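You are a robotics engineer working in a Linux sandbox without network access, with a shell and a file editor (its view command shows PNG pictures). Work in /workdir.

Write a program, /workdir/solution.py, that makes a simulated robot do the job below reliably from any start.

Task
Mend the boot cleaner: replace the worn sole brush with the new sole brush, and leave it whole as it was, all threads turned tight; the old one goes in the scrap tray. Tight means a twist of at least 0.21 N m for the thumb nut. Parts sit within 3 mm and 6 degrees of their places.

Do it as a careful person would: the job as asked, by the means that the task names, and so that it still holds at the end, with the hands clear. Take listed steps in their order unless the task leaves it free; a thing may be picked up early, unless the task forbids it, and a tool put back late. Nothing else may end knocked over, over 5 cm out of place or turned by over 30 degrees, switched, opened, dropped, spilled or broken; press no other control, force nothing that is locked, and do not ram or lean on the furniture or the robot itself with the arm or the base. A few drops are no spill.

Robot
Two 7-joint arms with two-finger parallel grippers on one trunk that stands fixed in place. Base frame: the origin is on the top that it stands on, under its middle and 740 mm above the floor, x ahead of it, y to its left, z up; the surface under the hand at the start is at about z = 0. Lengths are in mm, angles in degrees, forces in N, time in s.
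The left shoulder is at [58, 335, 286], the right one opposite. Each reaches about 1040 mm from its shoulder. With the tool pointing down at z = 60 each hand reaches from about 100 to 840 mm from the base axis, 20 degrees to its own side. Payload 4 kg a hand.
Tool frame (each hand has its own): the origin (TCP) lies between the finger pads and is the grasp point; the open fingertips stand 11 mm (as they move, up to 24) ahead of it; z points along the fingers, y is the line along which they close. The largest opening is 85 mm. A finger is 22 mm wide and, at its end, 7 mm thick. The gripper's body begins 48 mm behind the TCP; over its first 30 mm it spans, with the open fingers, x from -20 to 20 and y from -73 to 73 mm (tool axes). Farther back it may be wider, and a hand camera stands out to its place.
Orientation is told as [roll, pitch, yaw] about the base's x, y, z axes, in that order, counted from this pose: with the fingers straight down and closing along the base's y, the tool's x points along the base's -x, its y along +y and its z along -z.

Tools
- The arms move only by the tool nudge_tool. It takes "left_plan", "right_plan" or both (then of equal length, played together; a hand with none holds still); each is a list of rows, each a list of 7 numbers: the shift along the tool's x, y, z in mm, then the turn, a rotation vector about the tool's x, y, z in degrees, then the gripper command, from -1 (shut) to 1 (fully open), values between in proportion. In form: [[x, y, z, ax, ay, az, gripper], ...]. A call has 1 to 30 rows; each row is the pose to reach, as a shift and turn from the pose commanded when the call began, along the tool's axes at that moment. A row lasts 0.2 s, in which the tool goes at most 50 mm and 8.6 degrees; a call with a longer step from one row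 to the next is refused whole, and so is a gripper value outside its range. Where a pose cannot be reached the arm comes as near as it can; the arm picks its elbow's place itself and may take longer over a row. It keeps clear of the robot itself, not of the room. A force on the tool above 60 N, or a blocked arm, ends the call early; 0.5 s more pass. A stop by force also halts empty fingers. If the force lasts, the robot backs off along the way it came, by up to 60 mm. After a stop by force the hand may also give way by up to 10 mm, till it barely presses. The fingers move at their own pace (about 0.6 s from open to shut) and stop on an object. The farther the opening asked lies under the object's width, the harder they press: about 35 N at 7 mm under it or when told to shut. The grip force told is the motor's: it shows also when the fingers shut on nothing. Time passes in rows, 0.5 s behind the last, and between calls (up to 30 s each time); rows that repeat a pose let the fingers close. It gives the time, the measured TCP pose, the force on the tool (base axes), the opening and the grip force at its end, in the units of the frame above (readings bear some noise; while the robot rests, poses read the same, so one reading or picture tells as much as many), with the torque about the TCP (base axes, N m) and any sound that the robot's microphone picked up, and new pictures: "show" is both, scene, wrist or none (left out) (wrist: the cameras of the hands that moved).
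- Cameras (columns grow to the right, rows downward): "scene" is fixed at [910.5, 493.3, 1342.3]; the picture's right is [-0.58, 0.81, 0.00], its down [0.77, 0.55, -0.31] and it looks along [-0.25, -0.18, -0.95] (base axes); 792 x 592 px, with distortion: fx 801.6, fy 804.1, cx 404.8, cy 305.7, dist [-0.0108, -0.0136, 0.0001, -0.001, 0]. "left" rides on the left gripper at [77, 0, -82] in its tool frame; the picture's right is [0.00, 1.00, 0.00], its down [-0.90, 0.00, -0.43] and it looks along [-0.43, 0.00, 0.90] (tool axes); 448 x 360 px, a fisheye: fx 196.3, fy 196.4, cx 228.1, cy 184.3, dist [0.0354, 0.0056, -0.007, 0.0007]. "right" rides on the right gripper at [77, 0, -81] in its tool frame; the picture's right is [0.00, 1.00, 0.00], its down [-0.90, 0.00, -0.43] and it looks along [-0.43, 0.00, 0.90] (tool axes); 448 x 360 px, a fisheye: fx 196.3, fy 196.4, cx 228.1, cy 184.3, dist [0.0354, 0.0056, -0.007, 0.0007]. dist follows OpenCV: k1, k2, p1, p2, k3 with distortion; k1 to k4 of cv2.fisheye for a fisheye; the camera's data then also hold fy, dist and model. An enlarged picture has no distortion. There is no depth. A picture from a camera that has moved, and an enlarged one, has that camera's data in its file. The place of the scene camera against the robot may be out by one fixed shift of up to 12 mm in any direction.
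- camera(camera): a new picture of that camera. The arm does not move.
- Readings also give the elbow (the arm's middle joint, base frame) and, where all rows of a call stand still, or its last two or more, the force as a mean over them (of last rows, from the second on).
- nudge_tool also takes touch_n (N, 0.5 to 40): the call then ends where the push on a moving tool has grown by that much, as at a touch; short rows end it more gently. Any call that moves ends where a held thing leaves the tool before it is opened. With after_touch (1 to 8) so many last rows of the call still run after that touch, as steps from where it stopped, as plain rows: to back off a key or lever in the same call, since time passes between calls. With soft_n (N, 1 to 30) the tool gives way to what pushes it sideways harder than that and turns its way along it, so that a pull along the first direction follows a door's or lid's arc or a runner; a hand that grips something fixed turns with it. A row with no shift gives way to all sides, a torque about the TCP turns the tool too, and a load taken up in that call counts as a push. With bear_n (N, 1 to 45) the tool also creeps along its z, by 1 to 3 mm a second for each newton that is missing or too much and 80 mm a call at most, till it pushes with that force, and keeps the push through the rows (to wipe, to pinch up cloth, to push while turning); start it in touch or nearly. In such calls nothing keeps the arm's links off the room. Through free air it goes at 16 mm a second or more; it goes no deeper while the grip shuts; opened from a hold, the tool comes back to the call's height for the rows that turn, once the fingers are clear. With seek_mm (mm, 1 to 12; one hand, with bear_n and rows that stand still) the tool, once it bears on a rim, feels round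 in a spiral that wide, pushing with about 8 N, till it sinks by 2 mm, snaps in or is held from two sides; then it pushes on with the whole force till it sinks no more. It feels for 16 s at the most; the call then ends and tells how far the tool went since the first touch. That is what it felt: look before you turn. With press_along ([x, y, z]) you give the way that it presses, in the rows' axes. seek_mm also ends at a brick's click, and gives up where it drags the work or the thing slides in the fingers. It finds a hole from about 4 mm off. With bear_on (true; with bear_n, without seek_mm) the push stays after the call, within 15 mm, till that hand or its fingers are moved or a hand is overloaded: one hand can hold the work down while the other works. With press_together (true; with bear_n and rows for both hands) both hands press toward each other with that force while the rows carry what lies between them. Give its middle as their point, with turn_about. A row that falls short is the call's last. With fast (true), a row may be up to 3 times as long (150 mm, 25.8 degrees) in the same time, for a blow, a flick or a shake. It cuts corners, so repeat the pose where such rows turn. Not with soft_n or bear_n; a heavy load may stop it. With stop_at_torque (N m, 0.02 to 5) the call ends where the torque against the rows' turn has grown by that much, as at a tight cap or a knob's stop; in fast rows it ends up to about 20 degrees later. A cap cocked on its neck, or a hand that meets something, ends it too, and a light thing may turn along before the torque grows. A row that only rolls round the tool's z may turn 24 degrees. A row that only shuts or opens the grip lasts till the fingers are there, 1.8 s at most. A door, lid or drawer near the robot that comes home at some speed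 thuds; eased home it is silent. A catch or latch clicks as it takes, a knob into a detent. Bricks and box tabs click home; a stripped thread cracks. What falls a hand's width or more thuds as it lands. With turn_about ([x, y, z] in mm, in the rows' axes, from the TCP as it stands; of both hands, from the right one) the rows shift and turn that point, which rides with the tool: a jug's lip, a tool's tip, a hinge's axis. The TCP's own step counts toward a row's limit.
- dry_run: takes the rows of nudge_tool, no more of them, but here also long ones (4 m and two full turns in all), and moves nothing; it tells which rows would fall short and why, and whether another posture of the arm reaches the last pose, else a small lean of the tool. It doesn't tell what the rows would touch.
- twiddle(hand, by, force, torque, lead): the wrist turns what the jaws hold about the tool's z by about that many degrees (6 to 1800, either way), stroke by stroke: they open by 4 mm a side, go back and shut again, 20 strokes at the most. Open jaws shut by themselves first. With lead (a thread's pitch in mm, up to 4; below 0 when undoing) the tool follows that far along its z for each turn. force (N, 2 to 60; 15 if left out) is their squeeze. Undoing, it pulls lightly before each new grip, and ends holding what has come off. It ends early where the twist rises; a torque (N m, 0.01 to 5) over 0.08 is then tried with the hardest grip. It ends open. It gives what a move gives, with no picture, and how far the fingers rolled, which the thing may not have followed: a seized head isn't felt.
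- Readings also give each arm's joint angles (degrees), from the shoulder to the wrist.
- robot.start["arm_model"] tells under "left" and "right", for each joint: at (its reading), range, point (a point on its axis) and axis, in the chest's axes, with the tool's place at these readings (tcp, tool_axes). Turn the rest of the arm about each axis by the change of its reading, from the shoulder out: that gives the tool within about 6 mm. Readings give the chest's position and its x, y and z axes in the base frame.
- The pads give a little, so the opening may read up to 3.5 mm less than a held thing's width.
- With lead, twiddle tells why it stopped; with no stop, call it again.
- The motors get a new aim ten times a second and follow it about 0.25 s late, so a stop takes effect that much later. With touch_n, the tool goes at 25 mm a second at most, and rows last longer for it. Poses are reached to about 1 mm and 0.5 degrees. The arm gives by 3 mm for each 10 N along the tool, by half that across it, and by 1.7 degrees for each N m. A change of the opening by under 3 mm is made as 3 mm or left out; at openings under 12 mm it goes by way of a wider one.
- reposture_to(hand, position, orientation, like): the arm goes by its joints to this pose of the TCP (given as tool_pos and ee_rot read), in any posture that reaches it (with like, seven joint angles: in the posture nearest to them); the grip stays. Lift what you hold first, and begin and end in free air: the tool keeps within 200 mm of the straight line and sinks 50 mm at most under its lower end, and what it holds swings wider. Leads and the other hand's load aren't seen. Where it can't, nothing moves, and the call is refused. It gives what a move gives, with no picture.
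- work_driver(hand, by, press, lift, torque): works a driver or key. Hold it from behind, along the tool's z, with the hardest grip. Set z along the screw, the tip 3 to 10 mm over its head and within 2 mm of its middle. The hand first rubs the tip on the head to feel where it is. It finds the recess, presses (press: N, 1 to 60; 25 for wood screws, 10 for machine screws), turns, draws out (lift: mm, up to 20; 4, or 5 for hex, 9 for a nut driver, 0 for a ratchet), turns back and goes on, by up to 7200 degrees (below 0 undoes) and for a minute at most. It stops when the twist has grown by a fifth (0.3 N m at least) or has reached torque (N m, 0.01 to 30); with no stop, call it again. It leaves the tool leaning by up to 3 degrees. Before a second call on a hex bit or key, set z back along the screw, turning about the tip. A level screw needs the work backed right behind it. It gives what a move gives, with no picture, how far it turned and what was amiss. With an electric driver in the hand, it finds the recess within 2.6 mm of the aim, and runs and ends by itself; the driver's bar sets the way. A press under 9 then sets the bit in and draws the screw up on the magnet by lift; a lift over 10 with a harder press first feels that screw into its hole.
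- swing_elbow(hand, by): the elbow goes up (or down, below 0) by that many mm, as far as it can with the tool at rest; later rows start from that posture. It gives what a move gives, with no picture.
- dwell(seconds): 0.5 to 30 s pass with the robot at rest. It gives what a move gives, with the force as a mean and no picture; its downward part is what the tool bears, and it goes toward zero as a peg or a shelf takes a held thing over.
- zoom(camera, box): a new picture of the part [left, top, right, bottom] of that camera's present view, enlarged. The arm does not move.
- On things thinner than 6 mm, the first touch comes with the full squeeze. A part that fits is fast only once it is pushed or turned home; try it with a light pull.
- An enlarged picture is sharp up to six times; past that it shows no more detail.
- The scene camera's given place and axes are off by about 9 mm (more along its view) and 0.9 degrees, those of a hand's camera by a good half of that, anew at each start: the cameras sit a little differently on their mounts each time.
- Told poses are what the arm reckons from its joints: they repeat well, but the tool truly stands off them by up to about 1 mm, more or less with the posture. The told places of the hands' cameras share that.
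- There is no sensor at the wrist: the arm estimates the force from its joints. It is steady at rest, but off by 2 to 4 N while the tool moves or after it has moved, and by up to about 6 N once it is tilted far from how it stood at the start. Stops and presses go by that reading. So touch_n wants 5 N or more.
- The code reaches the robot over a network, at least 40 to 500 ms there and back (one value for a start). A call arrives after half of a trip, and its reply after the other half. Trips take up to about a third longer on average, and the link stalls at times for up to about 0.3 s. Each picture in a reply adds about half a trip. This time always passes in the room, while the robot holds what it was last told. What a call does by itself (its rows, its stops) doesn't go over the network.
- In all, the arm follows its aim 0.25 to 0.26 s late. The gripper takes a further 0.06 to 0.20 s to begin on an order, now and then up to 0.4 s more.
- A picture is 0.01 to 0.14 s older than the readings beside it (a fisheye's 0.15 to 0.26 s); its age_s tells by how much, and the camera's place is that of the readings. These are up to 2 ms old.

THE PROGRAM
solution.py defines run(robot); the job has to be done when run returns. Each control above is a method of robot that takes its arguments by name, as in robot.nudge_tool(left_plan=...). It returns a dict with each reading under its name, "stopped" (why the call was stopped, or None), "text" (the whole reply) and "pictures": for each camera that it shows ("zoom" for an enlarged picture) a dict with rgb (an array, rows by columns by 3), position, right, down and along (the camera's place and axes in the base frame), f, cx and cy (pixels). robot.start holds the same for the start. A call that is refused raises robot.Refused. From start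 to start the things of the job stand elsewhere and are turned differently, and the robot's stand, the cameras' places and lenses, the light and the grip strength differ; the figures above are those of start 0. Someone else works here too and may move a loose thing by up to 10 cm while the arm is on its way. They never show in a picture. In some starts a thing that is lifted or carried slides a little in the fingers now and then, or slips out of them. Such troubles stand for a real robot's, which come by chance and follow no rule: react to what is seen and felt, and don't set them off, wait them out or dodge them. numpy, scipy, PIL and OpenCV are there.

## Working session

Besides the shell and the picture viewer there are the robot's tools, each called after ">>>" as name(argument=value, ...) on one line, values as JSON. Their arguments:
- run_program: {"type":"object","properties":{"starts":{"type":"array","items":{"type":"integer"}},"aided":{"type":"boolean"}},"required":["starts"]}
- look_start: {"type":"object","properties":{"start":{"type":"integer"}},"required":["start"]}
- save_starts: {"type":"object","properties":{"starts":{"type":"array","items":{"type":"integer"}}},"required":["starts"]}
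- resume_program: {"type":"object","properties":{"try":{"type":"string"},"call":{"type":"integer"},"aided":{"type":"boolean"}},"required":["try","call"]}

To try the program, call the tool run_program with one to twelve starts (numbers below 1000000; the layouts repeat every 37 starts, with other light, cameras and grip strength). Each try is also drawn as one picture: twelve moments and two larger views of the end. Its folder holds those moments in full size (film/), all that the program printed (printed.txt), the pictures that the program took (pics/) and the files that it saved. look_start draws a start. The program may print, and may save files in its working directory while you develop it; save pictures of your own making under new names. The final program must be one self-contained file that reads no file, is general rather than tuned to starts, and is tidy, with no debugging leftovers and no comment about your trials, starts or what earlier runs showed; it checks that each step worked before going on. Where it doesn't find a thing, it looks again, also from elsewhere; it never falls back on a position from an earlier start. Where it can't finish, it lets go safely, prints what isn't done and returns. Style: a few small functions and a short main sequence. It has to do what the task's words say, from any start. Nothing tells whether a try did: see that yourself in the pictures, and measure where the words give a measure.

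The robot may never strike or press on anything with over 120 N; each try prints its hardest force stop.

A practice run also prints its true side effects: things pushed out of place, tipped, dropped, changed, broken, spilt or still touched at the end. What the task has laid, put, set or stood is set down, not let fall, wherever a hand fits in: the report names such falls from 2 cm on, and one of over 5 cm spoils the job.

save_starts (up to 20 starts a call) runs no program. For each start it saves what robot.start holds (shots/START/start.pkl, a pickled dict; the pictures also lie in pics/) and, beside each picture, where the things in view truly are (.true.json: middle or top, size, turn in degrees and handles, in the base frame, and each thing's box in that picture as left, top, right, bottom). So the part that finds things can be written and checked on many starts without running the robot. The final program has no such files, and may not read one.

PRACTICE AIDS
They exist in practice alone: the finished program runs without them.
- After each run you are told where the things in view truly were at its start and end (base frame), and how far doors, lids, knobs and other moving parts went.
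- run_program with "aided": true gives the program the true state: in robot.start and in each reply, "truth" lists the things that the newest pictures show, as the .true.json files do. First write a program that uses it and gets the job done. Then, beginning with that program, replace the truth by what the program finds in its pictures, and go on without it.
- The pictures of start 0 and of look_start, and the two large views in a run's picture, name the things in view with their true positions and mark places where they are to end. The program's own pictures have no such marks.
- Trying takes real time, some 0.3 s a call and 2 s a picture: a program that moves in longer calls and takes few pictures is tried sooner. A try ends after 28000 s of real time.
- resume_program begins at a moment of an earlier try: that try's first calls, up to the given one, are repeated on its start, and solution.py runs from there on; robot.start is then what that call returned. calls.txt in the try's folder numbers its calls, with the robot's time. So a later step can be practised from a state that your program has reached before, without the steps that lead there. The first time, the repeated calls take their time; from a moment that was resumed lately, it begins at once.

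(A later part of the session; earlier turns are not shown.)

```bash
cd /workdir; ls; ls runs | tail; wc -l src/*; cat src/f_job.py
```

```text
__pycache__
dev
pics
runs
shots
solution.py
src
start0
030_start30
030_start31
030_start32
030_start33
030_start34
030_start35
030_start36
031_start28
031_start31
031_start33
   94 src/a_geometry.py
  126 src/b_shapes.py
  210 src/c_vision.py
   77 src/d_table.py
  191 src/e_arm.py
  547 src/f_job.py
 1245 total

# ---------------------------------------------------------------- the job

GOOD_MATCH, SEATED, ATTEMPTS = 0.45, 2.0, 10
STROKE, STROKE_ROWS, TIGHT = 252.0, 18, 0.4


class Job:
    """What is known of the table and the things on it, and the steps of the work."""

    def __init__(self, robot):
        self.robot, self.table = robot, Table()
        self.arms, self.arm = [Arm(robot, side) for side in FEET], None
        self.base, self.tray = Thing("base", BASE), Thing("scrap tray", TRAY)
        self.new = Thing("new sole brush", NEW_BRUSH, self.base, pose(z=14))
        self.worn = Thing("worn sole brush", WORN_BRUSH, self.base, pose(z=14), True)
        self.frame = Thing("keeper frame", FRAME, self.base, pose(z=30), True)
        ends = [pose(POST_X, yaw=180), pose(-POST_X)]
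        self.sides = [Thing("side brush", SIDE_BRUSH, self.base, raised(end, 34), True) for end in ends]
        self.nuts = [Thing("thumb nut", NUT, self.base, raised(end, THREAD_END), True) for end in ends]
        self.things = [self.base, self.tray, self.new, self.worn, self.frame, *self.sides, *self.nuts]

    def solids(self, *but):
        """The room taken by the trunk and by the things that are not in a hand."""
        but += tuple(arm.load for arm in self.arms)
        return TRUNK + [solid for thing in self.things if thing not in but for solid in thing.solids]

    # ------------------------------------------------------------ moving about

    def use(self, arm):
        """Makes this the working arm and parks the other."""
        for other in self.arms:
            if other is not arm and not other.parked:
                self.arm = other
                other.follow([at_height(other.aim, max(other.aim[2, 3], min(TALL + 50, other.ceiling(other.aim))))])
                other.park(True)
        self.arm = arm
        arm.park(False)
        if any(np.abs(arm.read("joint angles")[2:5:2]) > [60, 90]) and not arm.load:
            self.hover(arm.from_polar(480, 0, 420, 0))
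            arm.unwind()

    def travel(self, goal):
        """Takes the hand to the goal, or as low over it as is safe, clear of all that is known."""
        arm = self.arm
        heights = self.table.heights(self.solids())
        bodies = [(hand_blocks(arm.opening) + [CAMERA], pose())]
        bodies += [(arm.load.shape.blocks, arm.hold)] if arm.load else []
        path = arm.arc(goal)
        safe = [T[2, 3] + 15 - min(headroom(heights, underside(blocks, T @ at)) for blocks, at in bodies) for T in path]
        path = [at_height(T, min(max(T[2, 3], *safe), arm.ceiling(T))) for T in path]
        end = at_height(path[-1], min(max(goal[2, 3], safe[-1]), path[-1][2, 3]))
        arm.follow(path[:1] + path + path[-1:] + [end] * 3, pace=30 if arm.load else 45)
        arm.raise_elbow()

    def hover(self, hand):
        """Takes the empty hand as near to this pose as it gets."""
        with suppress(Setback):
            self.travel(self.arm.within_reach(hand))

    # ------------------------------------------------------------ looking

    def view(self, thing, hand=None):
        """An enlarged view of the thing, from the hand pose if one is given."""
        if hand is not None:
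            self.hover(hand)
        return self.arm.view(apply(thing.pose, thing.shape.corners))

    def spot_in(self, views, thing):
        """Seeks the thing all over the table; tells whether it showed."""
        places = grid(span(450, slack_for(thing.shape)), span(680, slack_for(thing.shape)))
        places = places[relief(self.solids(thing))[cell_of(places + [530, 0])] == 0]
        T, score = max((search(view, thing.shape, pose(530), places) for view in views), key=lambda match: match[1])
        thing.pose = T if score > (0.25 if thing is self.base else 0.55) else None
        return thing.pose is not None

    def lookouts(self):
        """Arms and hand poses from which the whole table shows."""
        return [(arm, arm.from_polar(480, np.sign(arm.foot[1]) * min(azimuth, 10), 420, -2 * azimuth))
                for arm in self.arms for azimuth in (-40, 0, 40)]

    def find(self, views, thing):
        """Seeks the thing in the views, then from the lookouts."""
        lookouts = self.lookouts()
        while not self.spot_in(views, thing):
            if not lookouts:
                raise Unfinished(f"the {thing.name} is not to be seen")
            arm, lookout = lookouts.pop(0)
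            self.use(arm)
            self.hover(lookout)
            views = [arm.view(), View(self.robot.camera(camera="scene")["pictures"]["scene"])]

    def survey(self, base):
        """Finds the things, charts the table round the base and reserves a spot for each part that will come off."""
        first = [View(picture) for picture in self.robot.start["pictures"].values()]
        self.find(first, base)
        arm, views = self.nearest_arm(base.pose), []
        self.use(arm)
        for roll in np.sign(arm.polar(arm.aim)[3] or 1) * np.array([115, 0, -115]):
            self.hover(arm.rolled(at_height(base.pose, 400), roll))
            views.append(arm.view())
        base.pose = search(views[1], BASE, base.pose, square(60, 14))[0]
        self.table.chart(views, self.solids())
        self.calibrate()
        for view in views:
            view.pose = view.told @ arm.mount
        for thing in (self.tray, self.new):
            if not self.spot_in(views, thing):
                self.find(first, thing)
        self.table.chart(views, self.solids())
        for part in (self.frame, *self.sides, *self.nuts):
            part.spot = self.free_spot(part, [[self.plan(part, None, [arm])[:2]] for arm in self.arms])

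    def calibrate(self):
        """Learns how the working hand's camera sits from views of the base."""
        arm, views = self.arm, []
        turn = np.sign(arm.polar(arm.aim)[3] or 1)
        for roll, x, y, z in ((115, 40, 0, 380), (115, 0, -50, 220), (0, 0, 50, 220), (-115, 70, 0, 220)):
            views.append(self.view(self.base, arm.rolled(at_height(self.base.pose, z), turn * roll) @ pose(x, y)))
        arm.mount, self.base.pose, error = calibrate(views, self.base.pose, self.solids(self.base))
        if error > 1:
            raise Unfinished("the views of the cleaner do not agree")
        arm.calibrated = True

    def take_up(self, arm):
        """Makes this the working arm, with its camera calibrated."""
        self.use(arm)
        if not arm.calibrated:
            self.calibrate()

    def fit(self, views, thing, freedom=FLAT):
        """Refines the thing's pose if it shows close to where it is expected; tells whether it does."""
        T, _ = best_match(views[0], thing.shape, thing.pose, square(8, 1.5), thing.shape.yaws(4, 2), 2)
        T, share = refine(views, thing.shape, T, freedom, self.solids(thing))
        if share > GOOD_MATCH:
            thing.pose = T
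        return share > GOOD_MATCH

    def locate(self, thing, hand):
        """Measures the thing from the hand pose; seeks it farther off if it has moved."""
        for reach, roll in ((0, 0), (130, 0), (130, 90), (220, -90), (300, 0)):
            if reach:
                before = thing.pose
                self.hover(self.arm.rolled(raised(before, 140 + reach), roll) @ pose(60))
                places = square(reach, slack_for(thing.shape))
                others = [other for other in self.things if other is thing or other.seated and thing is self.base]
                places = places[relief(self.solids(*others))[cell_of(places + before[:2, 3])] < before[2, 3] + 5]
                T = search(self.arm.view(), thing.shape, before, places)[0]
                thing.pose = T @ min(thing.shape.turns, key=lambda turn: norm(step_between(before, T @ turn)[3:]))
                hand = pose(*(thing.pose - before)[:3, 3]) @ hand
            if self.fit([self.view(thing, hand)], thing):
                return
            if reach:
                thing.pose = before
        thing.astray = True
        raise Setback(f"the {thing.name} is not where it was")

    def measure_hold(self):
        """Measures how the load sits in the fingers, where it may slide or pivot; tells whether it showed there."""
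        arm, part = self.arm, self.arm.load
        if part is self.worn:
            return True
        shape, others, view = part.shape, self.solids(), self.view(part)
        slides = grid(span(8, 1), span(9, 1.5) - 5) @ arm.aim[:3, [0, 2]].T
        pivots = [inv(arm.hold) @ pose(pitch=pitch) @ arm.hold for pitch in span(10, 2)]
        guesses = [(part.pose, LEVEL), (best_match(view, shape, levelled(part.pose), slides, [pose()], 1)[0], LEVEL),
                   (best_match(view, shape, part.pose, slides, pivots, 1)[0], HELD)]
        needed = GOOD_MATCH
        for guess, freedom in guesses:
            T, share = refine([view], shape, guess, freedom, others)
            if share > needed:
                arm.hold, needed = inv(arm.aim) @ T, share + 0.1
        return needed > GOOD_MATCH

    def sits(self, part):
        """Tells whether the part shows in its seat, looking from a second side if need be."""
        arm, first = self.arm, self.arm.polar(self.arm.aim)[3]
        over = at_height(self.base.pose @ part.seat, max(part.seat[2, 3] + 110, 180))
        for roll in (first, first - np.copysign(70, first)):
            self.locate(self.base, arm.rolled(over, roll))
            seat = self.base.pose @ part.seat
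            T, share = refine([arm.view(apply(seat, part.shape.corners))], part.shape, seat, FLAT, self.solids(part))
            if share > GOOD_MATCH - 0.1 and apart(T, seat) < 4:
                return True
        return False

    def track_down(self, part):
        """Seeks a small part that has fallen, by its colour and nearest first, and works out how it lies."""
        known = [(T, box + [[-6], [6]]) for T, box in self.solids(part, self.base, self.frame)]
        floor = np.minimum(relief(self.base.solids + self.frame.solids), self.frame.seat[2, 3] + 4)
        unsearched = self.table.bare & (self.table.heights([], 30) == 0)
        distance = norm(RASTER - part.pose[:3, 3] * [1, 1, 0], axis=2)
        lookouts = [(self.arm, self.arm.rolled(at_height(part.pose, 340), roll)) for roll in (0, 110, -110)]
        for arm, lookout in lookouts + self.lookouts():
            self.use(arm)
            self.hover(lookout)
            yellow = stain(arm.view(), RASTER, known)[1] & unsearched
            yellow = ndimage.gaussian_filter(np.float32(yellow), part.shape.length / 3 / CELL)
            if yellow.max() < 0.35:
                continue
            cell = np.unravel_index(np.where(yellow < 0.35, np.inf, distance / 300 - yellow).argmin(), CELLS)
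            place, views = RASTER[cell] + [0, 0, floor[cell]], []
            self.take_up(self.nearest_arm(pose(*place)))
            for roll in (-110, 0, 110):
                self.hover(self.arm.rolled(raised(pose(*place), 140), roll) @ pose(-40))
                views.append(self.arm.view(place + 1.3 * part.shape.length * grid([-1, 1], [-1, 1], [0, 1])))
            T, overlap = resting_pose(views, part.shape, place, known)
            if overlap > 0.6:
                part.pose = T
                return
            unsearched &= norm(RASTER - place, axis=2) > 50
        raise Unfinished(f"the {part.name} is not to be found")

    # ------------------------------------------------------------ planning

    def nearest_arm(self, T):
        return min(self.arms, key=lambda arm: abs(arm.polar(T)[0] - 470) + 100 * (arm is not self.arm))

    def cost(self, arm, part, T, grip, heights):
        """How awkward it is to hold the part at T by this grip; infinite where the arm cannot."""
        squeeze = max(0, -headroom(heights, underside(hand_blocks(part.shape.width + 12) + [CAMERA], T @ grip)))
        return 10 * squeeze + arm.strain(T @ grip, rise=self.clear_height(part, T))

    def plan(self, part, goal=None, arms=None):
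        """The best arm, grip and turn of the goal for taking the part there; no arm if none reaches both."""
        ignored = [thing for thing in self.things if thing in (part, self.tray) or thing.seated]
        heights, best, least = self.table.heights(self.solids(*ignored), 0), (None, None, None), np.inf
        for arm, grip in product(arms or self.arms, part.shape.grips):
            start = self.cost(arm, part, levelled(part.pose), grip, heights) + 60 * (arm is not self.arm)
            start += norm(grip[:2, 3]) + 25 * (part.shape is SIDE_BRUSH and grip[0, 0] < 0)
            for turn in part.shape.turns if start < least else []:
                total = start + 300 * (part is self.frame and turn[0, 0] < 0)
                total += 0 if goal is None else self.cost(arm, part, goal @ turn, grip, heights)
                if total < least:
                    best, least = (arm, grip, turn), total
        return best

    def roomiest(self, part, teams):
        """The best place near the cleaner where all of one team, each an arm with its grip, can stand the part."""
        solids = self.solids(part)
        for other in self.things:
            for T in (other.spot, None if other.seated else other.pose):
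                if T is not None and other is not part and other.shape.width:
                    solids += [(T, box) for box in other.shape.blocks + [block(40, other.shape.width + 70, 0, 1)]]
        room, heights = self.table.room(solids), self.table.heights(solids)
        places = RASTER[self.table.firm & (room > 20)][::2]
        merit = (0.4 if part.shape in RESTS else 0.1) * np.minimum(self.table.inland[cell_of(places)], 150)
        merit -= 0.06 * norm(places - self.base.pose[:3, 3], axis=1)
        hand, best, most = hand_blocks(part.shape.width + 24) + [CAMERA], None, -np.inf
        for turn, team in product([pose(yaw=yaw) for yaw in range(0, 360, 15)], teams):
            if any(arm is None for arm, _ in team):
                continue
            margin = room[cell_of(places[:, None] + underside(part.shape.blocks, turn))].min(1)
            score = merit + np.where(margin > 8, np.minimum(margin, 45), -np.inf)
            for arm, grip in team:
                score -= 0.2 * arm.strain(turn @ grip, places[:, :2]) + 15 * (arm is not self.arm)
                good = np.flatnonzero(score > most)
                score[good[headroom(heights, places[good, None] + underside(hand, turn @ grip, 25)) < -1]] = -np.inf
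            if score.max(initial=most) > most:
                best, most = pose(*places[score.argmax()]) @ turn, score.max()
        return best

    def free_spot(self, part, teams):
        if (spot := self.roomiest(part, teams)) is None:
            raise Unfinished(f"there is no room to put the {part.name} down")
        return spot

    # ------------------------------------------------------------ handling

    def clear_height(self, part, T):
        """How far a part at T has to rise to be free of the posts or the tray's rim."""
        if apart(T, self.base.pose) < POST_X + 20:
            return POST_TOP + 12 - T[2, 3]
        return 40 if apart(T, self.tray.pose) < 60 else 15

    def grasp(self, part, hand):
        """Feels its way down to the hand pose and shuts the fingers on the part."""
        arm, width = self.arm, part.shape.width
        arm.opening = min(width + 24, 85)
        self.travel(raised(hand, 10))
        if arm.feel(hand):
            raise Setback(f"the fingers met something on their way to the {part.name}")
        arm.set_opening(width - 12)
        if not -5 < arm.read("opening") - width < (12 if part.astray or tilt_of(hand) > 5 else 4):
            raise Setback(f"the fingers missed the {part.name}")
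        arm.load, arm.hold = part, inv(hand) @ part.pose

    def pick(self, part, grip):
        """Measures the part, grips it and lifts it clear."""
        arm, seated = self.arm, part.seated
        arm.opening = min(part.shape.width + 24, 85)
        self.locate(self.base if seated else part, raised(part.pose @ grip, 130 if part.shape.length > 100 else 70))
        hand, rise = levelled(part.pose) @ grip, self.clear_height(part, part.pose)
        self.grasp(part, hand)
        if not seated and not self.measure_hold():
            arm.load = None
            raise Setback(f"the {part.name} is not held as planned")
        if arm.feel(raised(hand, 8), 7, pace=2) or arm.feel(raised(hand, rise), 12):
            arm.feel(hand, 12)
            arm.load, part.pose, part.seated = None, hand @ inv(grip), seated
            raise Setback(f"the {part.name} does not come free")

    def lower(self, hand, fitted):
        """Feels its way down to the hand pose, seeking the way in for a fitted part; gives the height that is left."""
        arm, floor = self.arm, hand[2, 3]
        for tries_left in (4, 3, 2, 1, 0) if fitted else (0,):
            if not (arm.aim[2, 3] > floor + 7 and arm.feel(at_height(arm.aim, floor + 7))):
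                arm.feel(at_height(arm.aim, floor - 10), pace=1.5)
            gap = arm.pose[2, 3] - floor
            if gap < SEATED or not tries_left:
                return gap
            if arm.load.shape is SIDE_BRUSH and gap < 10:
                over_post = pose(*(arm.aim @ arm.hold - hand @ arm.hold)[:2, 3]) @ hand
                levels = np.arange(gap + 1.5, 0, -0.4)
                sways = [raised(over_post, z) @ pose(y=2 * (-1) ** i) for i, z in enumerate(levels)]
                arm.follow(sways + [over_post], pace=1.5)
            else:
                arm.seek()

    def place(self, part, support, seat):
        """Lowers the load to its seat on the support (or on the table) and lets go once it rests there."""
        arm, fitted = self.arm, support is self.base
        goal = (support.pose if support else pose()) @ seat
        rise = self.clear_height(part, goal)
        self.travel(raised(levelled(goal @ inv(arm.hold)), rise if support else 30))
        if not self.measure_hold() and fitted:
            raise Setback(f"the {part.name} sits awry in the fingers")
        hand = goal @ inv(arm.hold)
        arm.follow([raised(hand, max(rise, arm.aim[2, 3] - hand[2, 3]))] * 2)
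        gap = self.lower(hand, fitted)
        if not -6 < gap < (SEATED if fitted else 15 if support else 8):
            if not support:
                self.table.bare &= relief([(goal, box) for box in part.shape.blocks]) == 0
            arm.rise(max(rise - gap, 20))
            raise Setback(f"the {part.name} did not come down on its place")
        arm.let_go(part.shape)
        part.pose, part.seated = goal, fitted

    def reach_round(self, arm, part, heading):
        """The handiest way for the arm to grip the part across its heading, leaning if need be:
        its cost, the level pose between the pads and the hand's pose."""
        heights, ways = self.table.heights(self.solids(part), 0), []
        yaws = range(0, 360, 30 if part.shape.round and abs(part.pose[2, 2]) > 0.9 else 180)
        for yaw, lean in product(yaws, span(36, 2)):
            middle = pose(*apply(part.pose, part.shape.core), heading + yaw)
            hand = leaning(part, middle, arm.polar(middle)[1], lean)
            cost = self.cost(arm, part, hand, pose(), heights) + 8 * abs(lean) + 15 * abs(arm.polar(hand)[5])
            ways.append((cost, middle, hand))
        return min(ways, key=lambda way: way[0])

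    def fetch(self, part, heading, leans=(0,)):
        """Brings a part to a roomy spot and gives the grips there that lean by the given angles along its heading."""
        ways = {arm: self.reach_round(arm, part, heading) for arm in self.arms}
        for arm, (cost, middle, hand) in sorted(ways.items(), key=lambda way: way[1][0]):
            toward = min(yaw_of(middle), yaw_of(middle) + 180, key=lambda yaw: abs(wrap(yaw - heading)))
            foot = at_height(middle, lowest(part.shape.blocks, part.pose))
            grips = [inv(foot) @ T for T in (hand, *(leaning(part, middle, toward, lean) for lean in leans))]
            if np.isfinite(cost) and (spot := self.roomiest(part, [[(arm, grip) for grip in grips]])) is not None:
                self.take_up(arm)
                self.grasp(part, hand)
                self.travel(spot @ grips[0])
                arm.set_down()
                return [spot @ grip for grip in grips[1:]]
        raise Unfinished(f"the {part.name} cannot be handled where it lies")

    def turn_up(self, part, angle):
        """Turns a toppled part toward upright by rocking the hand from one lean to the other."""
        start, end = self.fetch(part, bearing(part.pose[:2, 2]), (angle / 2, -angle / 2))
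        self.arm.follow([raised(start, 40)])
        self.grasp(part, start)
        self.arm.follow([raised(start, 35), raised(end, 35)], pace=30)
        self.arm.set_down()

    def recover(self, part):
        """Finds a part that has gone astray; if it has toppled, turns it toward upright by up to a quarter turn."""
        if self.arm.load:
            self.arm.set_down()
        fall, seat = levelled(part.pose), self.base.pose @ part.seat
        if part.shape not in RESTS:
            part.pose = at_height(fall, seat[2, 3] if apart(fall, seat) < 40 else 0)
        elif apart(fall, seat) < 10 and self.sits(part):
            part.seated = True
        else:
            self.track_down(part)
        tilt = tilt_of(part.pose)
        part.astray = tilt > 5
        if tilt > 30:
            self.turn_up(part, min(tilt, 80))
        elif part.astray:
            self.fetch(part, yaw_of(part.pose))

    def persist(self, work, part):
        """Does a piece of work on the part, again after each setback."""
        for _ in range(ATTEMPTS):
            try:
                if not part.astray:
                    return work(part)
                self.recover(part)
            except Setback as setback:
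                print(f"{setback}; trying again")
                with suppress(Setback):
                    if part.shape.width and not self.arm.load:
                        self.arm.let_go(part.shape)
        raise Unfinished(f"the {part.name} could not be brought to its place")

    def move(self, part, support, seat):
        """Takes the part to its seat on the support (or on the table), by way of the table if no arm reaches both."""
        self.put_aside()
        goal = (support.pose if support else pose()) @ seat
        if self.plan(part)[0] is None and not part.seated:
            self.take_up(self.nearest_arm(part.pose))
            self.locate(part, self.arm.rolled(raised(part.pose, 100), 0))
            self.fetch(part, yaw_of(part.pose))
            raise Setback(f"the {part.name} had to be brought within reach")
        if self.plan(part, goal)[0] is None:
            self.hand_over(part, goal)
        arm, grip, turn = self.plan(part, goal)
        if arm is None:
            raise Unfinished(f"the {part.name} is out of reach")
        self.take_up(arm)
        if support:
            self.locate(support, at_height(goal @ turn @ grip, 180))
        self.pick(part, grip)
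        self.place(part, support, seat @ turn)

    def put_aside(self):
        """Stands on the table whatever the hand still holds."""
        if self.arm and (part := self.arm.load):
            self.place(part, None, self.free_spot(part, [[(self.arm, levelled(inv(self.arm.hold)))]]))

    def hand_over(self, part, goal):
        """Stands the part where the arm that reaches the goal can take it."""
        giver = self.plan(part)
        start, part.pose = (part.pose, part.seated), goal
        taker = self.plan(part)
        part.pose, part.seated = start
        if giver[0] is None or taker[0] is None:
            raise Unfinished(f"the {part.name} is out of reach")
        self.move(part, None, self.free_spot(part, [[giver[:2], (taker[0], giver[1])]]))

    def lay_down(self, part):
        """Stands the part on its spot, or on a new one if that has turned out to be taken."""
        if self.arm.load:
            self.put_aside()
        else:
            self.move(part, None, part.spot)

    def discard(self, part):
        self.move(part, self.tray, pose(z=4))
        self.locate(self.tray, raised(self.arm.aim, 120))
        if apart(part.pose, self.tray.pose) > 25:
            part.pose = at_height(part.pose, 0)
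            raise Setback(f"the {part.name} is not in the scrap tray")

    def put_in(self, part):
        part.spot = None
        self.move(part, self.base, part.seat)
        if not self.sits(part):
            raise Setback(f"the {part.name} does not show in its seat")

    def withdraw(self):
        """Sets down what the hand still holds and takes the hand clear."""
        if arm := self.arm:
            with suppress(Unfinished):
                if arm.load and not arm.load.astray:
                    self.put_aside()
            if arm.load:
                arm.set_down()
            arm.rise(max(250 - arm.aim[2, 3], 0))

    # ------------------------------------------------------------ the nuts

    def reach_nut(self, nut, roll):
        """Puts open fingers round the nut on its post, with the wrist rolled for a stroke."""
        arm = self.plan(nut)[0]
        if arm is None:
            raise Unfinished("a thumb nut is out of reach")
        self.take_up(arm)
        arm.opening = NUT.width + 14
        self.locate(self.base, arm.rolled(raised(nut.pose, 100), 0))
        hand = arm.rolled(nut.pose @ NUT.grips[0], roll)
        self.travel(raised(hand, 10))
        if arm.feel(hand):
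            raise Setback("the fingers met something on their way to the thumb nut")

    def stroke(self, nut, turn, press=0.0):
        """Turns the nut by turn degrees, following its thread, and rolls the open hand back; tells whether it bound."""
        arm, start, rise = self.arm, self.arm.aim, LEAD * turn / 360
        share = np.linspace(0, 1, STROKE_ROWS + 1)
        rows = [(np.array([0, 0, rise * s - press * (s > 0), 0, 0, turn * s]), NUT.width - 12) for s in share]
        bound = arm.play(rows, **({"stop_at_torque": 0.6} if turn < 0 else {}))
        if abs(arm.read("opening") - NUT.width) > 4:
            raise Setback("the thumb nut is not between the fingers")
        if bound:
            arm.set_opening(NUT.width + 14)
            return True
        arm.play([(np.array([0, 0, press * (s > 0), 0, 0, -turn * s]), NUT.width + 14) for s in share])
        arm.aim, nut.seat = raised(start, rise), raised(nut.seat, rise)
        return False

    def take_off(self, nut):
        """Undoes the nut and lays it on its spot."""
        if nut.seated:
            self.reach_nut(nut, -STROKE / 2)
            while nut.seat[2, 3] < THREAD_START + 0.5:
                self.stroke(nut, STROKE)
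            nut.seat = at_height(nut.seat, THREAD_START)
            self.arm.let_go(NUT)
        self.lay_down(nut)

    def put_on(self, nut):
        """Sets the nut on its post and turns it tight."""
        if not nut.seated:
            self.put_in(nut)
        self.reach_nut(nut, STROKE / 2)
        while nut.seat[2, 3] > THREAD_END + 2 and not self.stroke(nut, -STROKE, press=1.0):
            pass
        arm, stops = self.arm, 0
        for _ in range(8):
            arm.reply = self.robot.twiddle(hand=arm.side, by=540, torque=TIGHT, lead=LEAD)
            arm.aim, why = arm.pose, arm.reply["stopped"] or ""
            stops = stops + 1 if "rose to the torque" in why or "too hard" in why else 0
            if stops >= 2 and arm.aim[2, 3] < THREAD_END + NUT.grips[0][2, 3] + 3:
                return arm.let_go(NUT)
        raise Setback("the thumb nut did not come tight")


def run(robot):
    job = Job(robot)
    steps = [(job.survey, job.base),
             *((job.take_off, nut) for nut in job.nuts),
             *((job.lay_down, part) for part in (*job.sides, job.frame)),
             (job.discard, job.worn),
             *((job.put_in, part) for part in (job.new, job.frame, *job.sides[::-1])),
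             *((job.put_on, nut) for nut in job.nuts[::-1])]
    try:
        while steps:
            job.persist(*steps[0])
            steps.pop(0)
        print("The boot cleaner is mended.")
    except (Unfinished, robot.Refused) as reason:
        left = ", ".join(f"{work.__name__.replace('_', ' ')} the {part.name}" for work, part in steps)
        print(f"Stopped: {reason}. Not done: {left}.")
    try:
        job.withdraw()
    except (Unfinished, robot.Refused) as reason:
        print(f"The hand may not be clear: {reason}.")
```

```bash
cd /workdir; cat src/a_geometry.py src/b_shapes.py src/c_vision.py
```

```text
"""Mends the boot cleaner: takes it apart, swaps the sole brush and builds it up again.

Poses are 4x4 matrices in the base frame, in mm. A hand's pose has its origin at the TCP, z up
the wrist, y along the fingers' travel and the camera on its -x side. A part's pose has its
origin in the middle of its underside.
"""
from contextlib import suppress
from functools import partial
from itertools import product

import cv2
import numpy as np
from numpy.linalg import inv, norm
from scipy import ndimage
from scipy.optimize import least_squares, minimize
from scipy.spatial.transform import Rotation


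class Unfinished(Exception):
    """The job cannot go on."""


class Setback(Unfinished):
    """A step failed in a way that another attempt may mend."""


# ---------------------------------------------------------------- poses

def pose(x=0.0, y=0.0, z=0.0, yaw=0.0, pitch=0.0, roll=0.0):
    T = np.eye(4)
    T[:3, :3] = Rotation.from_euler("xyz", [roll, pitch, yaw], degrees=True).as_matrix()
    T[:3, 3] = x, y, z
    return T


def step(d):
    """The pose of a shift and a rotation vector in degrees."""
    T = pose(*d[:3])
    T[:3, :3] = Rotation.from_rotvec(d[3:], degrees=True).as_matrix()
    return T


def step_between(A, B):
    D = inv(A) @ B
    return np.r_[D[:3, 3], Rotation.from_matrix(D[:3, :3]).as_rotvec(degrees=True)]


def apply(T, points):
    return np.asarray(points, float) @ T[:3, :3].T + T[:3, 3]


def wrap(angle):
    return (angle + 180) % 360 - 180


def bearing(v):
    return np.degrees(np.arctan2(v[1], v[0]))


def yaw_of(T):
    return bearing(T[:2, 0])


def tilt_of(T):
    return np.degrees(np.arccos(np.clip(T[2, 2], -1, 1)))


def raised(T, dz):
    return pose(z=dz) @ T


def at_height(T, z):
    return raised(T, z - T[2, 3])


def levelled(T):
    return pose(*T[:3, 3], yaw_of(T))


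def apart(A, B):
    return norm(A[:2, 3] - B[:2, 3])


def grid(*axes):
    return np.stack(np.meshgrid(*axes, indexing="ij"), -1).reshape(-1, len(axes))


def span(reach, pitch):
    return np.arange(-int(reach / pitch), int(reach / pitch) + 1) * pitch


def square(reach, pitch):
    return grid(span(reach, pitch), span(reach, pitch))


# ---------------------------------------------------------------- the parts' shapes

class Outline:
    """The rim of an upright prism with round corners, as points with outward normals.

    cue names the colour in which the inside stands out from what lies round it.
    """

    def __init__(self, length, width, radius, bottom, top, cue, x=0.0, count=80):
        t = (np.arange(count) + 0.5) / count
        a, b, arc = length / 2 - radius, width / 2 - radius, np.pi / 2 * radius
        ends = np.cumsum([0] + [2 * b, arc, 2 * a, arc] * 2)
        knots = np.repeat([[a, -b], [a, b], [-a, b], [-a, -b], [a, -b]], 2, axis=0)[1:]
        angle = np.interp(t * ends[-1], ends, np.repeat(np.arange(5), 2)[:-1] * np.pi / 2)
        self.normals = np.c_[np.cos(angle), np.sin(angle), 0 * t]
        core = [np.interp(t * ends[-1], ends, knots[:, k]) for k in (0, 1)]
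        self.points = np.c_[core[0] + x, core[1], 0 * t + top] + radius * self.normals
        self.drop, self.cue = top - bottom, cue

    def silhouette(self, eye):
        """The rim seen from eye (part frame): the bottom one where the side shows."""
        facing = ((eye[..., None, :] - self.points) * self.normals).sum(-1) > 0
        return self.points - facing[..., None] * [0, 0, self.drop]


def block(length, width, bottom, top, x=0.0, y=0.0):
    return np.array([[x - length / 2, y - width / 2, bottom], [x + length / 2, y + width / 2, top]])


def disc(radius, bottom, top):
    return np.concatenate([apply(pose(yaw=yaw), grid([radius], [0], [bottom, top])) for yaw in range(0, 360, 20)])


def underside(blocks, T, pitch=15):
    """Points spread over the faces that look down when the blocks stand at T."""
    points = []
    for box in blocks:
        lattice = grid(*(np.linspace(a, b, 2 + int((b - a) / pitch)) for a, b in box.T))
        below = lattice - T[2, :3]
        points.append(lattice[((below < box[0] - 0.2) | (below > box[1] + 0.2)).any(1)])
    return apply(T, np.concatenate(points))


def lowest(blocks, T):
    return min(apply(T, grid(*box.T))[:, 2].min() for box in blocks)


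def hand_blocks(opening):
    """The room that a hand takes: fingers, links, body, camera and wrist."""
    tip = np.interp(opening, [30, 50, 72, 85], [24, 21, 16, 11])
    jaws = [part for side in (1, -1) for part in (
        block(22, 10, -tip, 40, y=side * (opening / 2 + 5)),
        block(38, 28, 30 - tip, 80, y=side * (opening / 2 + 14)))]
    return jaws + [block(70, 80, 60, 150), block(130, 110, 150, 300)]


CAMERA, PAD = block(40, 50, 68, 110, x=-77), 14.0


class Shape:
    """What a thing looks like (outlines), the room it takes (blocks) and how it is gripped."""

    def __init__(self, outlines, blocks, symmetry=180, width=0.0, grip_height=0.0, grip_shifts=(0,)):
        self.outlines, self.blocks, self.width = outlines, blocks, width
        self.turns = [pose(yaw=yaw) for yaw in range(0, 360, symmetry)]
        self.symmetry, self.round = symmetry, symmetry < 90
        self.grips = [pose(yaw=yaw) @ pose(x, 0, grip_height)
                      for x in grip_shifts for yaw in range(0, 360, min(symmetry, 180))]
        bounds = np.array([np.min(blocks, axis=(0, 1)), np.max(blocks, axis=(0, 1))])
        self.length, self.corners = np.ptp(bounds[:, 0]), grid(*bounds.T)
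        self.core = np.array([bounds[:, 0].mean(), 0, grip_height - PAD])

    def yaws(self, reach, pitch):
        return [pose(yaw=yaw) for yaw in span(0 if self.round else reach, pitch)]


POST_X, POST_TOP, THREAD_START, THREAD_END, LEAD = 100.0, 123.0, 117.0, 109.0, 1.25
BASE = Shape([Outline(270, 140, 20, 1, 10.8, "green", count=160)],
             [block(262, 132, 0, 14), block(8, 8, 14, POST_TOP, POST_X), block(8, 8, 14, POST_TOP, -POST_X)])
TRAY = Shape([Outline(220, 110, 10, 0, 30, "red")], [block(214, 104, 0, 30)])
NEW_BRUSH, WORN_BRUSH = (
    Shape([Outline(170.2, 50.2, 0.5, 0, 15.6, cue, count=320)], [block(170, 50, 0, 16), block(130, 46, 16, 41)],
          width=50, grip_height=25, grip_shifts=(15, 26)) for cue in ("warm", "any"))
FRAME = Shape([Outline(244.3, 72.3, 0.5, 4, 4, "any", count=160), Outline(142, 44.6, 0.5, 3, 4, "any"),
               Outline(9, 9, 4.5, 4, 4, "any", POST_X, 20), Outline(9, 9, 4.5, 4, 4, "any", -POST_X, 20)],
              [block(244, 72, 0, 4), block(122, 6, 4, 24, y=34), block(122, 6, 4, 24, y=-34)],
              width=72, grip_height=25, grip_shifts=(0, 25))
SIDE_BRUSH = Shape([Outline(29.5, 49.4, 1, 1, 75, "warm"), Outline(9.8, 9.8, 4.9, 75, 75, "dark", count=24)],
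                   [block(30, 50, 0, 75), block(25, 46, 32, 72, x=27.5)], 360, width=50, grip_height=66)
NUT = Shape([Outline(28.7, 28.7, 14.35, 5.7, 16, "warm", count=60),
             Outline(9.5, 9.5, 4.75, 16.3, 16.3, "dark", count=24)],
            [block(26, 26, 5.7, 16), block(14, 14, 0, 5.7)], 30, width=30, grip_height=27)

# The small parts' convex pieces, and the ways in which they may come to rest: their axis' tilt and the turn about it.
PIECES = {NUT: [disc(14.7, 5.7, 16), disc(7, 0, 5.7)],
          SIDE_BRUSH: [grid(*block(30, 50, 0, 75).T), grid(*block(24, 42, 37, 72, x=27).T)]}
RESTS = {NUT: [(0, 0), (90, 0), (179, 0)],
         SIDE_BRUSH: [(0, 0), (56, 0), (90, 0), (90, 90), (90, 180), (90, 270), (179, 180)]}


class Thing:
    """A thing on the table or, while it is seated, on the cleaner's base."""

    def __init__(self, name, shape, base=None, seat=None, seated=False):
        self.name, self.shape, self.base, self.seat, self.seated = name, shape, base, seat, seated
        self.loose_pose, self.spot, self.astray = None, None, False

    @property
    def pose(self):
        return self.base.pose @ self.seat if self.seated and self.base.pose is not None else self.loose_pose

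    @pose.setter
    def pose(self, T):
        self.loose_pose, self.seated = T, False

    @property
    def solids(self):
        return [] if self.pose is None else [(self.pose, box) for box in self.shape.blocks]


def leaning(part, middle, toward, lean):
    """A hand with its pads round the level pose middle, leaning toward a bearing, its tips above the part's foot."""
    hand = pose(*middle[:3, 3], toward, lean) @ pose(z=PAD, yaw=yaw_of(middle) - toward)
    tips = lowest(hand_blocks(part.shape.width) + hand_blocks(part.shape.width + 24), hand)
    return raised(hand, max(0, lowest(part.shape.blocks, part.pose) + 2 - tips))

# ---------------------------------------------------------------- vision

CUES = {"green": [-0.5, 1, -0.5], "warm": [0.5, 0, -0.5], "red": [0.5, -0.5, 0], "dark": [-0.17] * 3,
        "yellow": [0, 0.5, -0.5]}
FULL_CONTRAST = 0.12


class View:
    """A picture and the pose of its camera, corrected by the error of the camera's mount."""

    def __init__(self, picture, mount=np.eye(4)):
        self.lens = picture
        self.told = pose(*picture["position"])
        axes = np.c_[picture["right"], picture["down"], picture["along"]]
        self.told[:3, :3] = Rotation.from_matrix(axes).as_matrix()
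        self.pose, self.solids = self.told @ mount, []
        self.colours = np.log(cv2.GaussianBlur(picture["rgb"].astype(np.float32), (0, 0), 0.7) + 25)

    def project(self, points):
        x, y, z = np.moveaxis(apply(inv(self.pose), points), -1, 0)
        model, k = self.lens.get("model"), self.lens.get("dist")
        if model == "fisheye":
            r = np.hypot(x, y) + 1e-9
            t = np.arctan2(r, z)
            scale = np.where(t < 1.1, t * np.polyval([*k[::-1], 1], t * t), 9) / r
        else:
            scale = 1 / np.maximum(z, 1e-3)
            if model == "radial":
                scale = scale * np.polyval([k[1], k[0], 1], np.minimum((x * x + y * y) * scale ** 2, 2))
        f, fy = self.lens["f"], self.lens.get("fy", self.lens["f"])
        return np.stack([self.lens["cx"] + f * x * scale, self.lens["cy"] + fy * y * scale], -1)

    def sample(self, pixels):
        """Log colours at pixels; NaN outside the picture."""
        flat = np.clip(pixels, -9, 9999).astype(np.float32).reshape(-1, pixels.shape[-2], 2)
        parts = [cv2.remap(self.colours, flat[i:i + 30000], None, cv2.INTER_LINEAR, borderValue=(np.nan,) * 3)
                 for i in range(0, len(flat), 30000)]
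        return np.concatenate(parts).reshape(*pixels.shape[:-1], 3)


def contrast(inside, outside, cue):
    change = np.nan_to_num(inside - outside)
    if cue == "any":
        return 0.5 * norm(change, axis=-1)
    return change @ np.float32(CUES[cue])


def hidden(eye, points, solids):
    """Which points lie behind one of the solids, each a (pose, block) pair."""
    behind = np.zeros(points.shape[:-1], bool)
    for T, box in solids:
        start, ray = apply(inv(T), eye), (points - eye) @ T[:3, :3]
        cuts = [(corner - start) / np.where(np.abs(ray) < 1e-9, 1e-9, ray) for corner in box]
        enter, leave = np.minimum(*cuts).max(-1), np.maximum(*cuts).min(-1)
        behind |= (enter < leave) & (leave > 0) & ((1 - enter) * norm(ray, axis=-1) > 3)
    return behind


def best_match(view, shape, guess, shifts, turns, slack):
    """Tries the shape at shifts (base frame) and turns (own frame) of guess; gives the best pose and its score."""
    best, best_score = guess, -1.0
    outlines = [o for o in shape.outlines if np.ptp(o.points[:, 0]) > 3 * slack]
    shifts = np.pad(shifts, [(0, 0), (0, 3 - shifts.shape[1])])
    for turn in turns:
        T = guess @ turn
        eyes = apply(inv(T), view.pose[:3, 3] - shifts)
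        scores = []
        for outline in outlines:
            some = slice(None, None, 2 if slack < 2.5 else 4)
            rim = apply(T, outline.silhouette(eyes)[:, some]) + shifts[:, None]
            out = slack * outline.normals[some] @ T[:3, :3].T
            gain = contrast(view.sample(view.project(rim - out)), view.sample(view.project(rim + out)), outline.cue)
            scores.append(np.tanh(gain / FULL_CONTRAST))
        score = np.concatenate(scores, axis=1).mean(1)
        if score.max() > best_score:
            best, best_score = pose(*shifts[score.argmax()]) @ T, score.max()
    return best, best_score


def search(view, shape, guess, shifts):
    """The best match of the shape, turned in any way, at shifts of guess that lie about a slack apart."""
    slack = slack_for(shape)
    T, _ = best_match(view, shape, guess, shifts, shape.yaws(shape.symmetry / 2, 12), 0.7 * slack)
    return best_match(view, shape, T, square(1.5 * slack, slack / 4), shape.yaws(10, 2.5), slack / 4)


def slack_for(shape):
    return np.clip(shape.length / 8, 5, 14)


def find_edges(view, shape, T, reach, solids):
    """Seeks the picture's edge within reach mm of each visible point of the shape's outlines.

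    Gives the points (part frame), their edges' pixels and normals, the mm per pixel there and
    how many points were in sight.
    """
    eye, found, in_sight = view.pose[:3, 3], [], 0
    solids = solids + view.solids + [(T, box) for box in shape.blocks]
    for outline in shape.outlines:
        local = outline.silhouette(apply(inv(T), eye))
        rim, out = apply(T, local), outline.normals @ T[:3, :3].T
        pixel = view.project(rim)
        along = view.project(rim + 0.1 * np.cross(out, T[:3, 2])) - pixel
        along /= norm(along, axis=1, keepdims=True) + 1e-12
        across = along[:, ::-1] * [1, -1]
        across *= np.sign(((view.project(rim + 0.1 * out) - pixel) * across).sum(1))[:, None]
        grain = ((rim - eye) @ view.pose[:3, 2]) / view.lens["f"]
        half = max(2.5, reach / max(np.median(grain), 0.05))
        offsets = span(half + 1.5, 0.5)
        lines = pixel[:, None] + offsets[:, None] * across[:, None]
        profile = np.mean([view.sample(lines + k * along[:, None]) for k in (-1.5, 0, 1.5)], axis=0)
        gain = contrast(profile[:, :-4], profile[:, 4:], outline.cue)
        offsets = offsets[2:-2]
        peaks = (gain[:, 1:-1] >= gain[:, :-2]) & (gain[:, 1:-1] > gain[:, 2:])
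        i = 1 + (peaks * gain[:, 1:-1] * np.exp(-0.5 * (offsets[1:-1] / half) ** 2)).argmax(1)
        a, b, c = (gain[np.arange(len(i)), i + k] for k in (-1, 0, 1))
        offset = offsets[i] + 0.25 * (c - a) / np.maximum(2 * b - a - c, 1e-6)
        seen = np.isfinite(profile).all((1, 2)) & ~hidden(eye, rim, solids)
        good = seen & (b > FULL_CONTRAST / 4) & (b >= a) & (b >= c)
        in_sight += seen.sum()
        found.append(np.c_[local, pixel + offset[:, None] * across, across, grain][good])
    return np.concatenate(found), in_sight


def misfit(view, T, edges):
    """How many pixels each edge lies off the outline."""
    return ((view.project(apply(T, edges[:, :3])) - edges[:, 3:5]) * edges[:, 5:7]).sum(1)


FLAT = np.array([30, 30, 0, 0, 0, 20])
LEVEL = np.array([30, 30, 10, 0, 0, 20])
HELD = np.array([30, 30, 10, 0, 10, 20])
FREE = np.array([30, 30, 10, 10, 10, 20])


def refine(views, shape, T, freedom, solids, reaches=(3, 1.5, 0.8)):
    """Fits the outlines to the views' edges; gives the pose and the share of them that match."""
    freedom = freedom * [1, 1, 1, 1, 1, not shape.round]
    for reach in reaches:
        edges, in_sight = zip(*(find_edges(view, shape, T, reach, solids) for view in views))
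        if sum(map(len, edges)) < 15:
            return T, 0.0

        def errors(d):
            return np.concatenate([misfit(v, T @ step(d * freedom), e) for v, e in zip(views, edges)] + [d])
        fit = least_squares(errors, np.zeros(6), loss="cauchy", f_scale=max(0.7, reach), max_nfev=25)
        T = T @ step(fit.x * freedom)
    grain = np.concatenate(edges)[:, 7]
    close = np.abs(fit.fun[:-6]) < np.maximum(1.0, 0.6 / grain)
    return T, close.sum() / max(sum(in_sight), 40)


def calibrate(views, T, solids):
    """Fits the mount's error and the base's pose to views of the base from several hand poses."""
    mount, spread = inv(views[0].told) @ views[0].pose, np.array([5, 5, 5, 1, 1, 1])

    def place(x):
        for view in views:
            view.pose = view.told @ mount @ step(x[:6] * spread)
        return T @ step(x[6:] * FLAT)
    own = [refine([v], BASE, best_match(v, BASE, T, square(24, 3), BASE.yaws(4, 2), 3)[0], FREE, solids)[0]
           for v in views]
    edges = [find_edges(view, BASE, fitted, 1, solids)[0] for view, fitted in zip(views, own)]

    def errors(x):
        base = place(x)
        return np.concatenate([misfit(v, base, e) * e[:, 7] for v, e in zip(views, edges)] + [x])
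    x = least_squares(errors, np.zeros(12), loss="soft_l1", f_scale=0.5).x
    return mount @ step(x[:6] * spread), place(x), np.median(np.abs(errors(x)))


def stain(view, points, solids):
    """Which of a raster of points are in sight, and which of these show the yellow of wood or brass."""
    yellow = view.sample(view.project(points)) @ CUES["yellow"]
    seen = np.isfinite(yellow) & ~hidden(view.pose[:3, 3], points, solids + view.solids)
    return seen, seen & (yellow > np.percentile(np.r_[yellow[seen], 0], 25) + 0.09)


def climb(score, place, start):
    """The best of the poses place(x) near x = start, and its score."""
    options = {"initial_simplex": start + 10 * np.eye(len(start) + 1, len(start)), "xatol": 0.5, "fatol": 0.005}
    fit = minimize(lambda x: -score(place(x)), start, method="Nelder-Mead", options=options)
    return place(fit.x), -fit.fun


def resting_pose(views, shape, place, solids):
    """The way of resting near the place whose silhouette best covers the yellow in the views, and its overlap."""
    grain, middle = shape.length / 36, pose(*shape.corners.mean(0))
    side = span(2.4 * shape.length, grain)
    points = (grid(side, side, [0]) + place).reshape(len(side), -1, 3)
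    seen, yellow = map(np.array, zip(*(stain(view, points, solids) for view in views)))
    dab = cv2.getStructuringElement(cv2.MORPH_ELLIPSE, (9, 9))[None]
    yellow = seen & ndimage.binary_opening(ndimage.binary_closing(yellow, dab), dab)

    def lay(tilt, spin, x):
        T = pose(*place[:2] + x[:2], 0, 2 * x[2], tilt) @ pose(yaw=spin) @ inv(middle)
        return raised(T, place[2] - apply(T, np.concatenate(PIECES[shape]))[:, 2].min())

    def overlap(T):
        cover = np.zeros(seen.shape, np.uint8)
        for (view, layer), piece in product(zip(views, cover), PIECES[shape]):
            eye, rays = view.pose[:3, 3] - place, apply(T, piece) - view.pose[:3, 3]
            cells = ((eye - rays * eye[2] / rays[:, 2:])[:, 1::-1] - side[0]) / grain
            cv2.fillConvexPoly(layer, cv2.convexHull(np.int32(16 * cells).copy()), 1, shift=4)
        return np.count_nonzero(cover & yellow) / max(np.count_nonzero(cover & seen | yellow), 1)
    starts = product(RESTS[shape], grid([0], [0], range(0, 180, 20)))
    flat = max((climb(overlap, partial(lay, *rest), start) for rest, start in starts), key=lambda fit: fit[1])
    propped = climb(overlap, lambda d: flat[0] @ middle @ step(d) @ inv(middle), np.zeros(6))
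    return propped if propped[1] > flat[1] + 0.03 else flat
```

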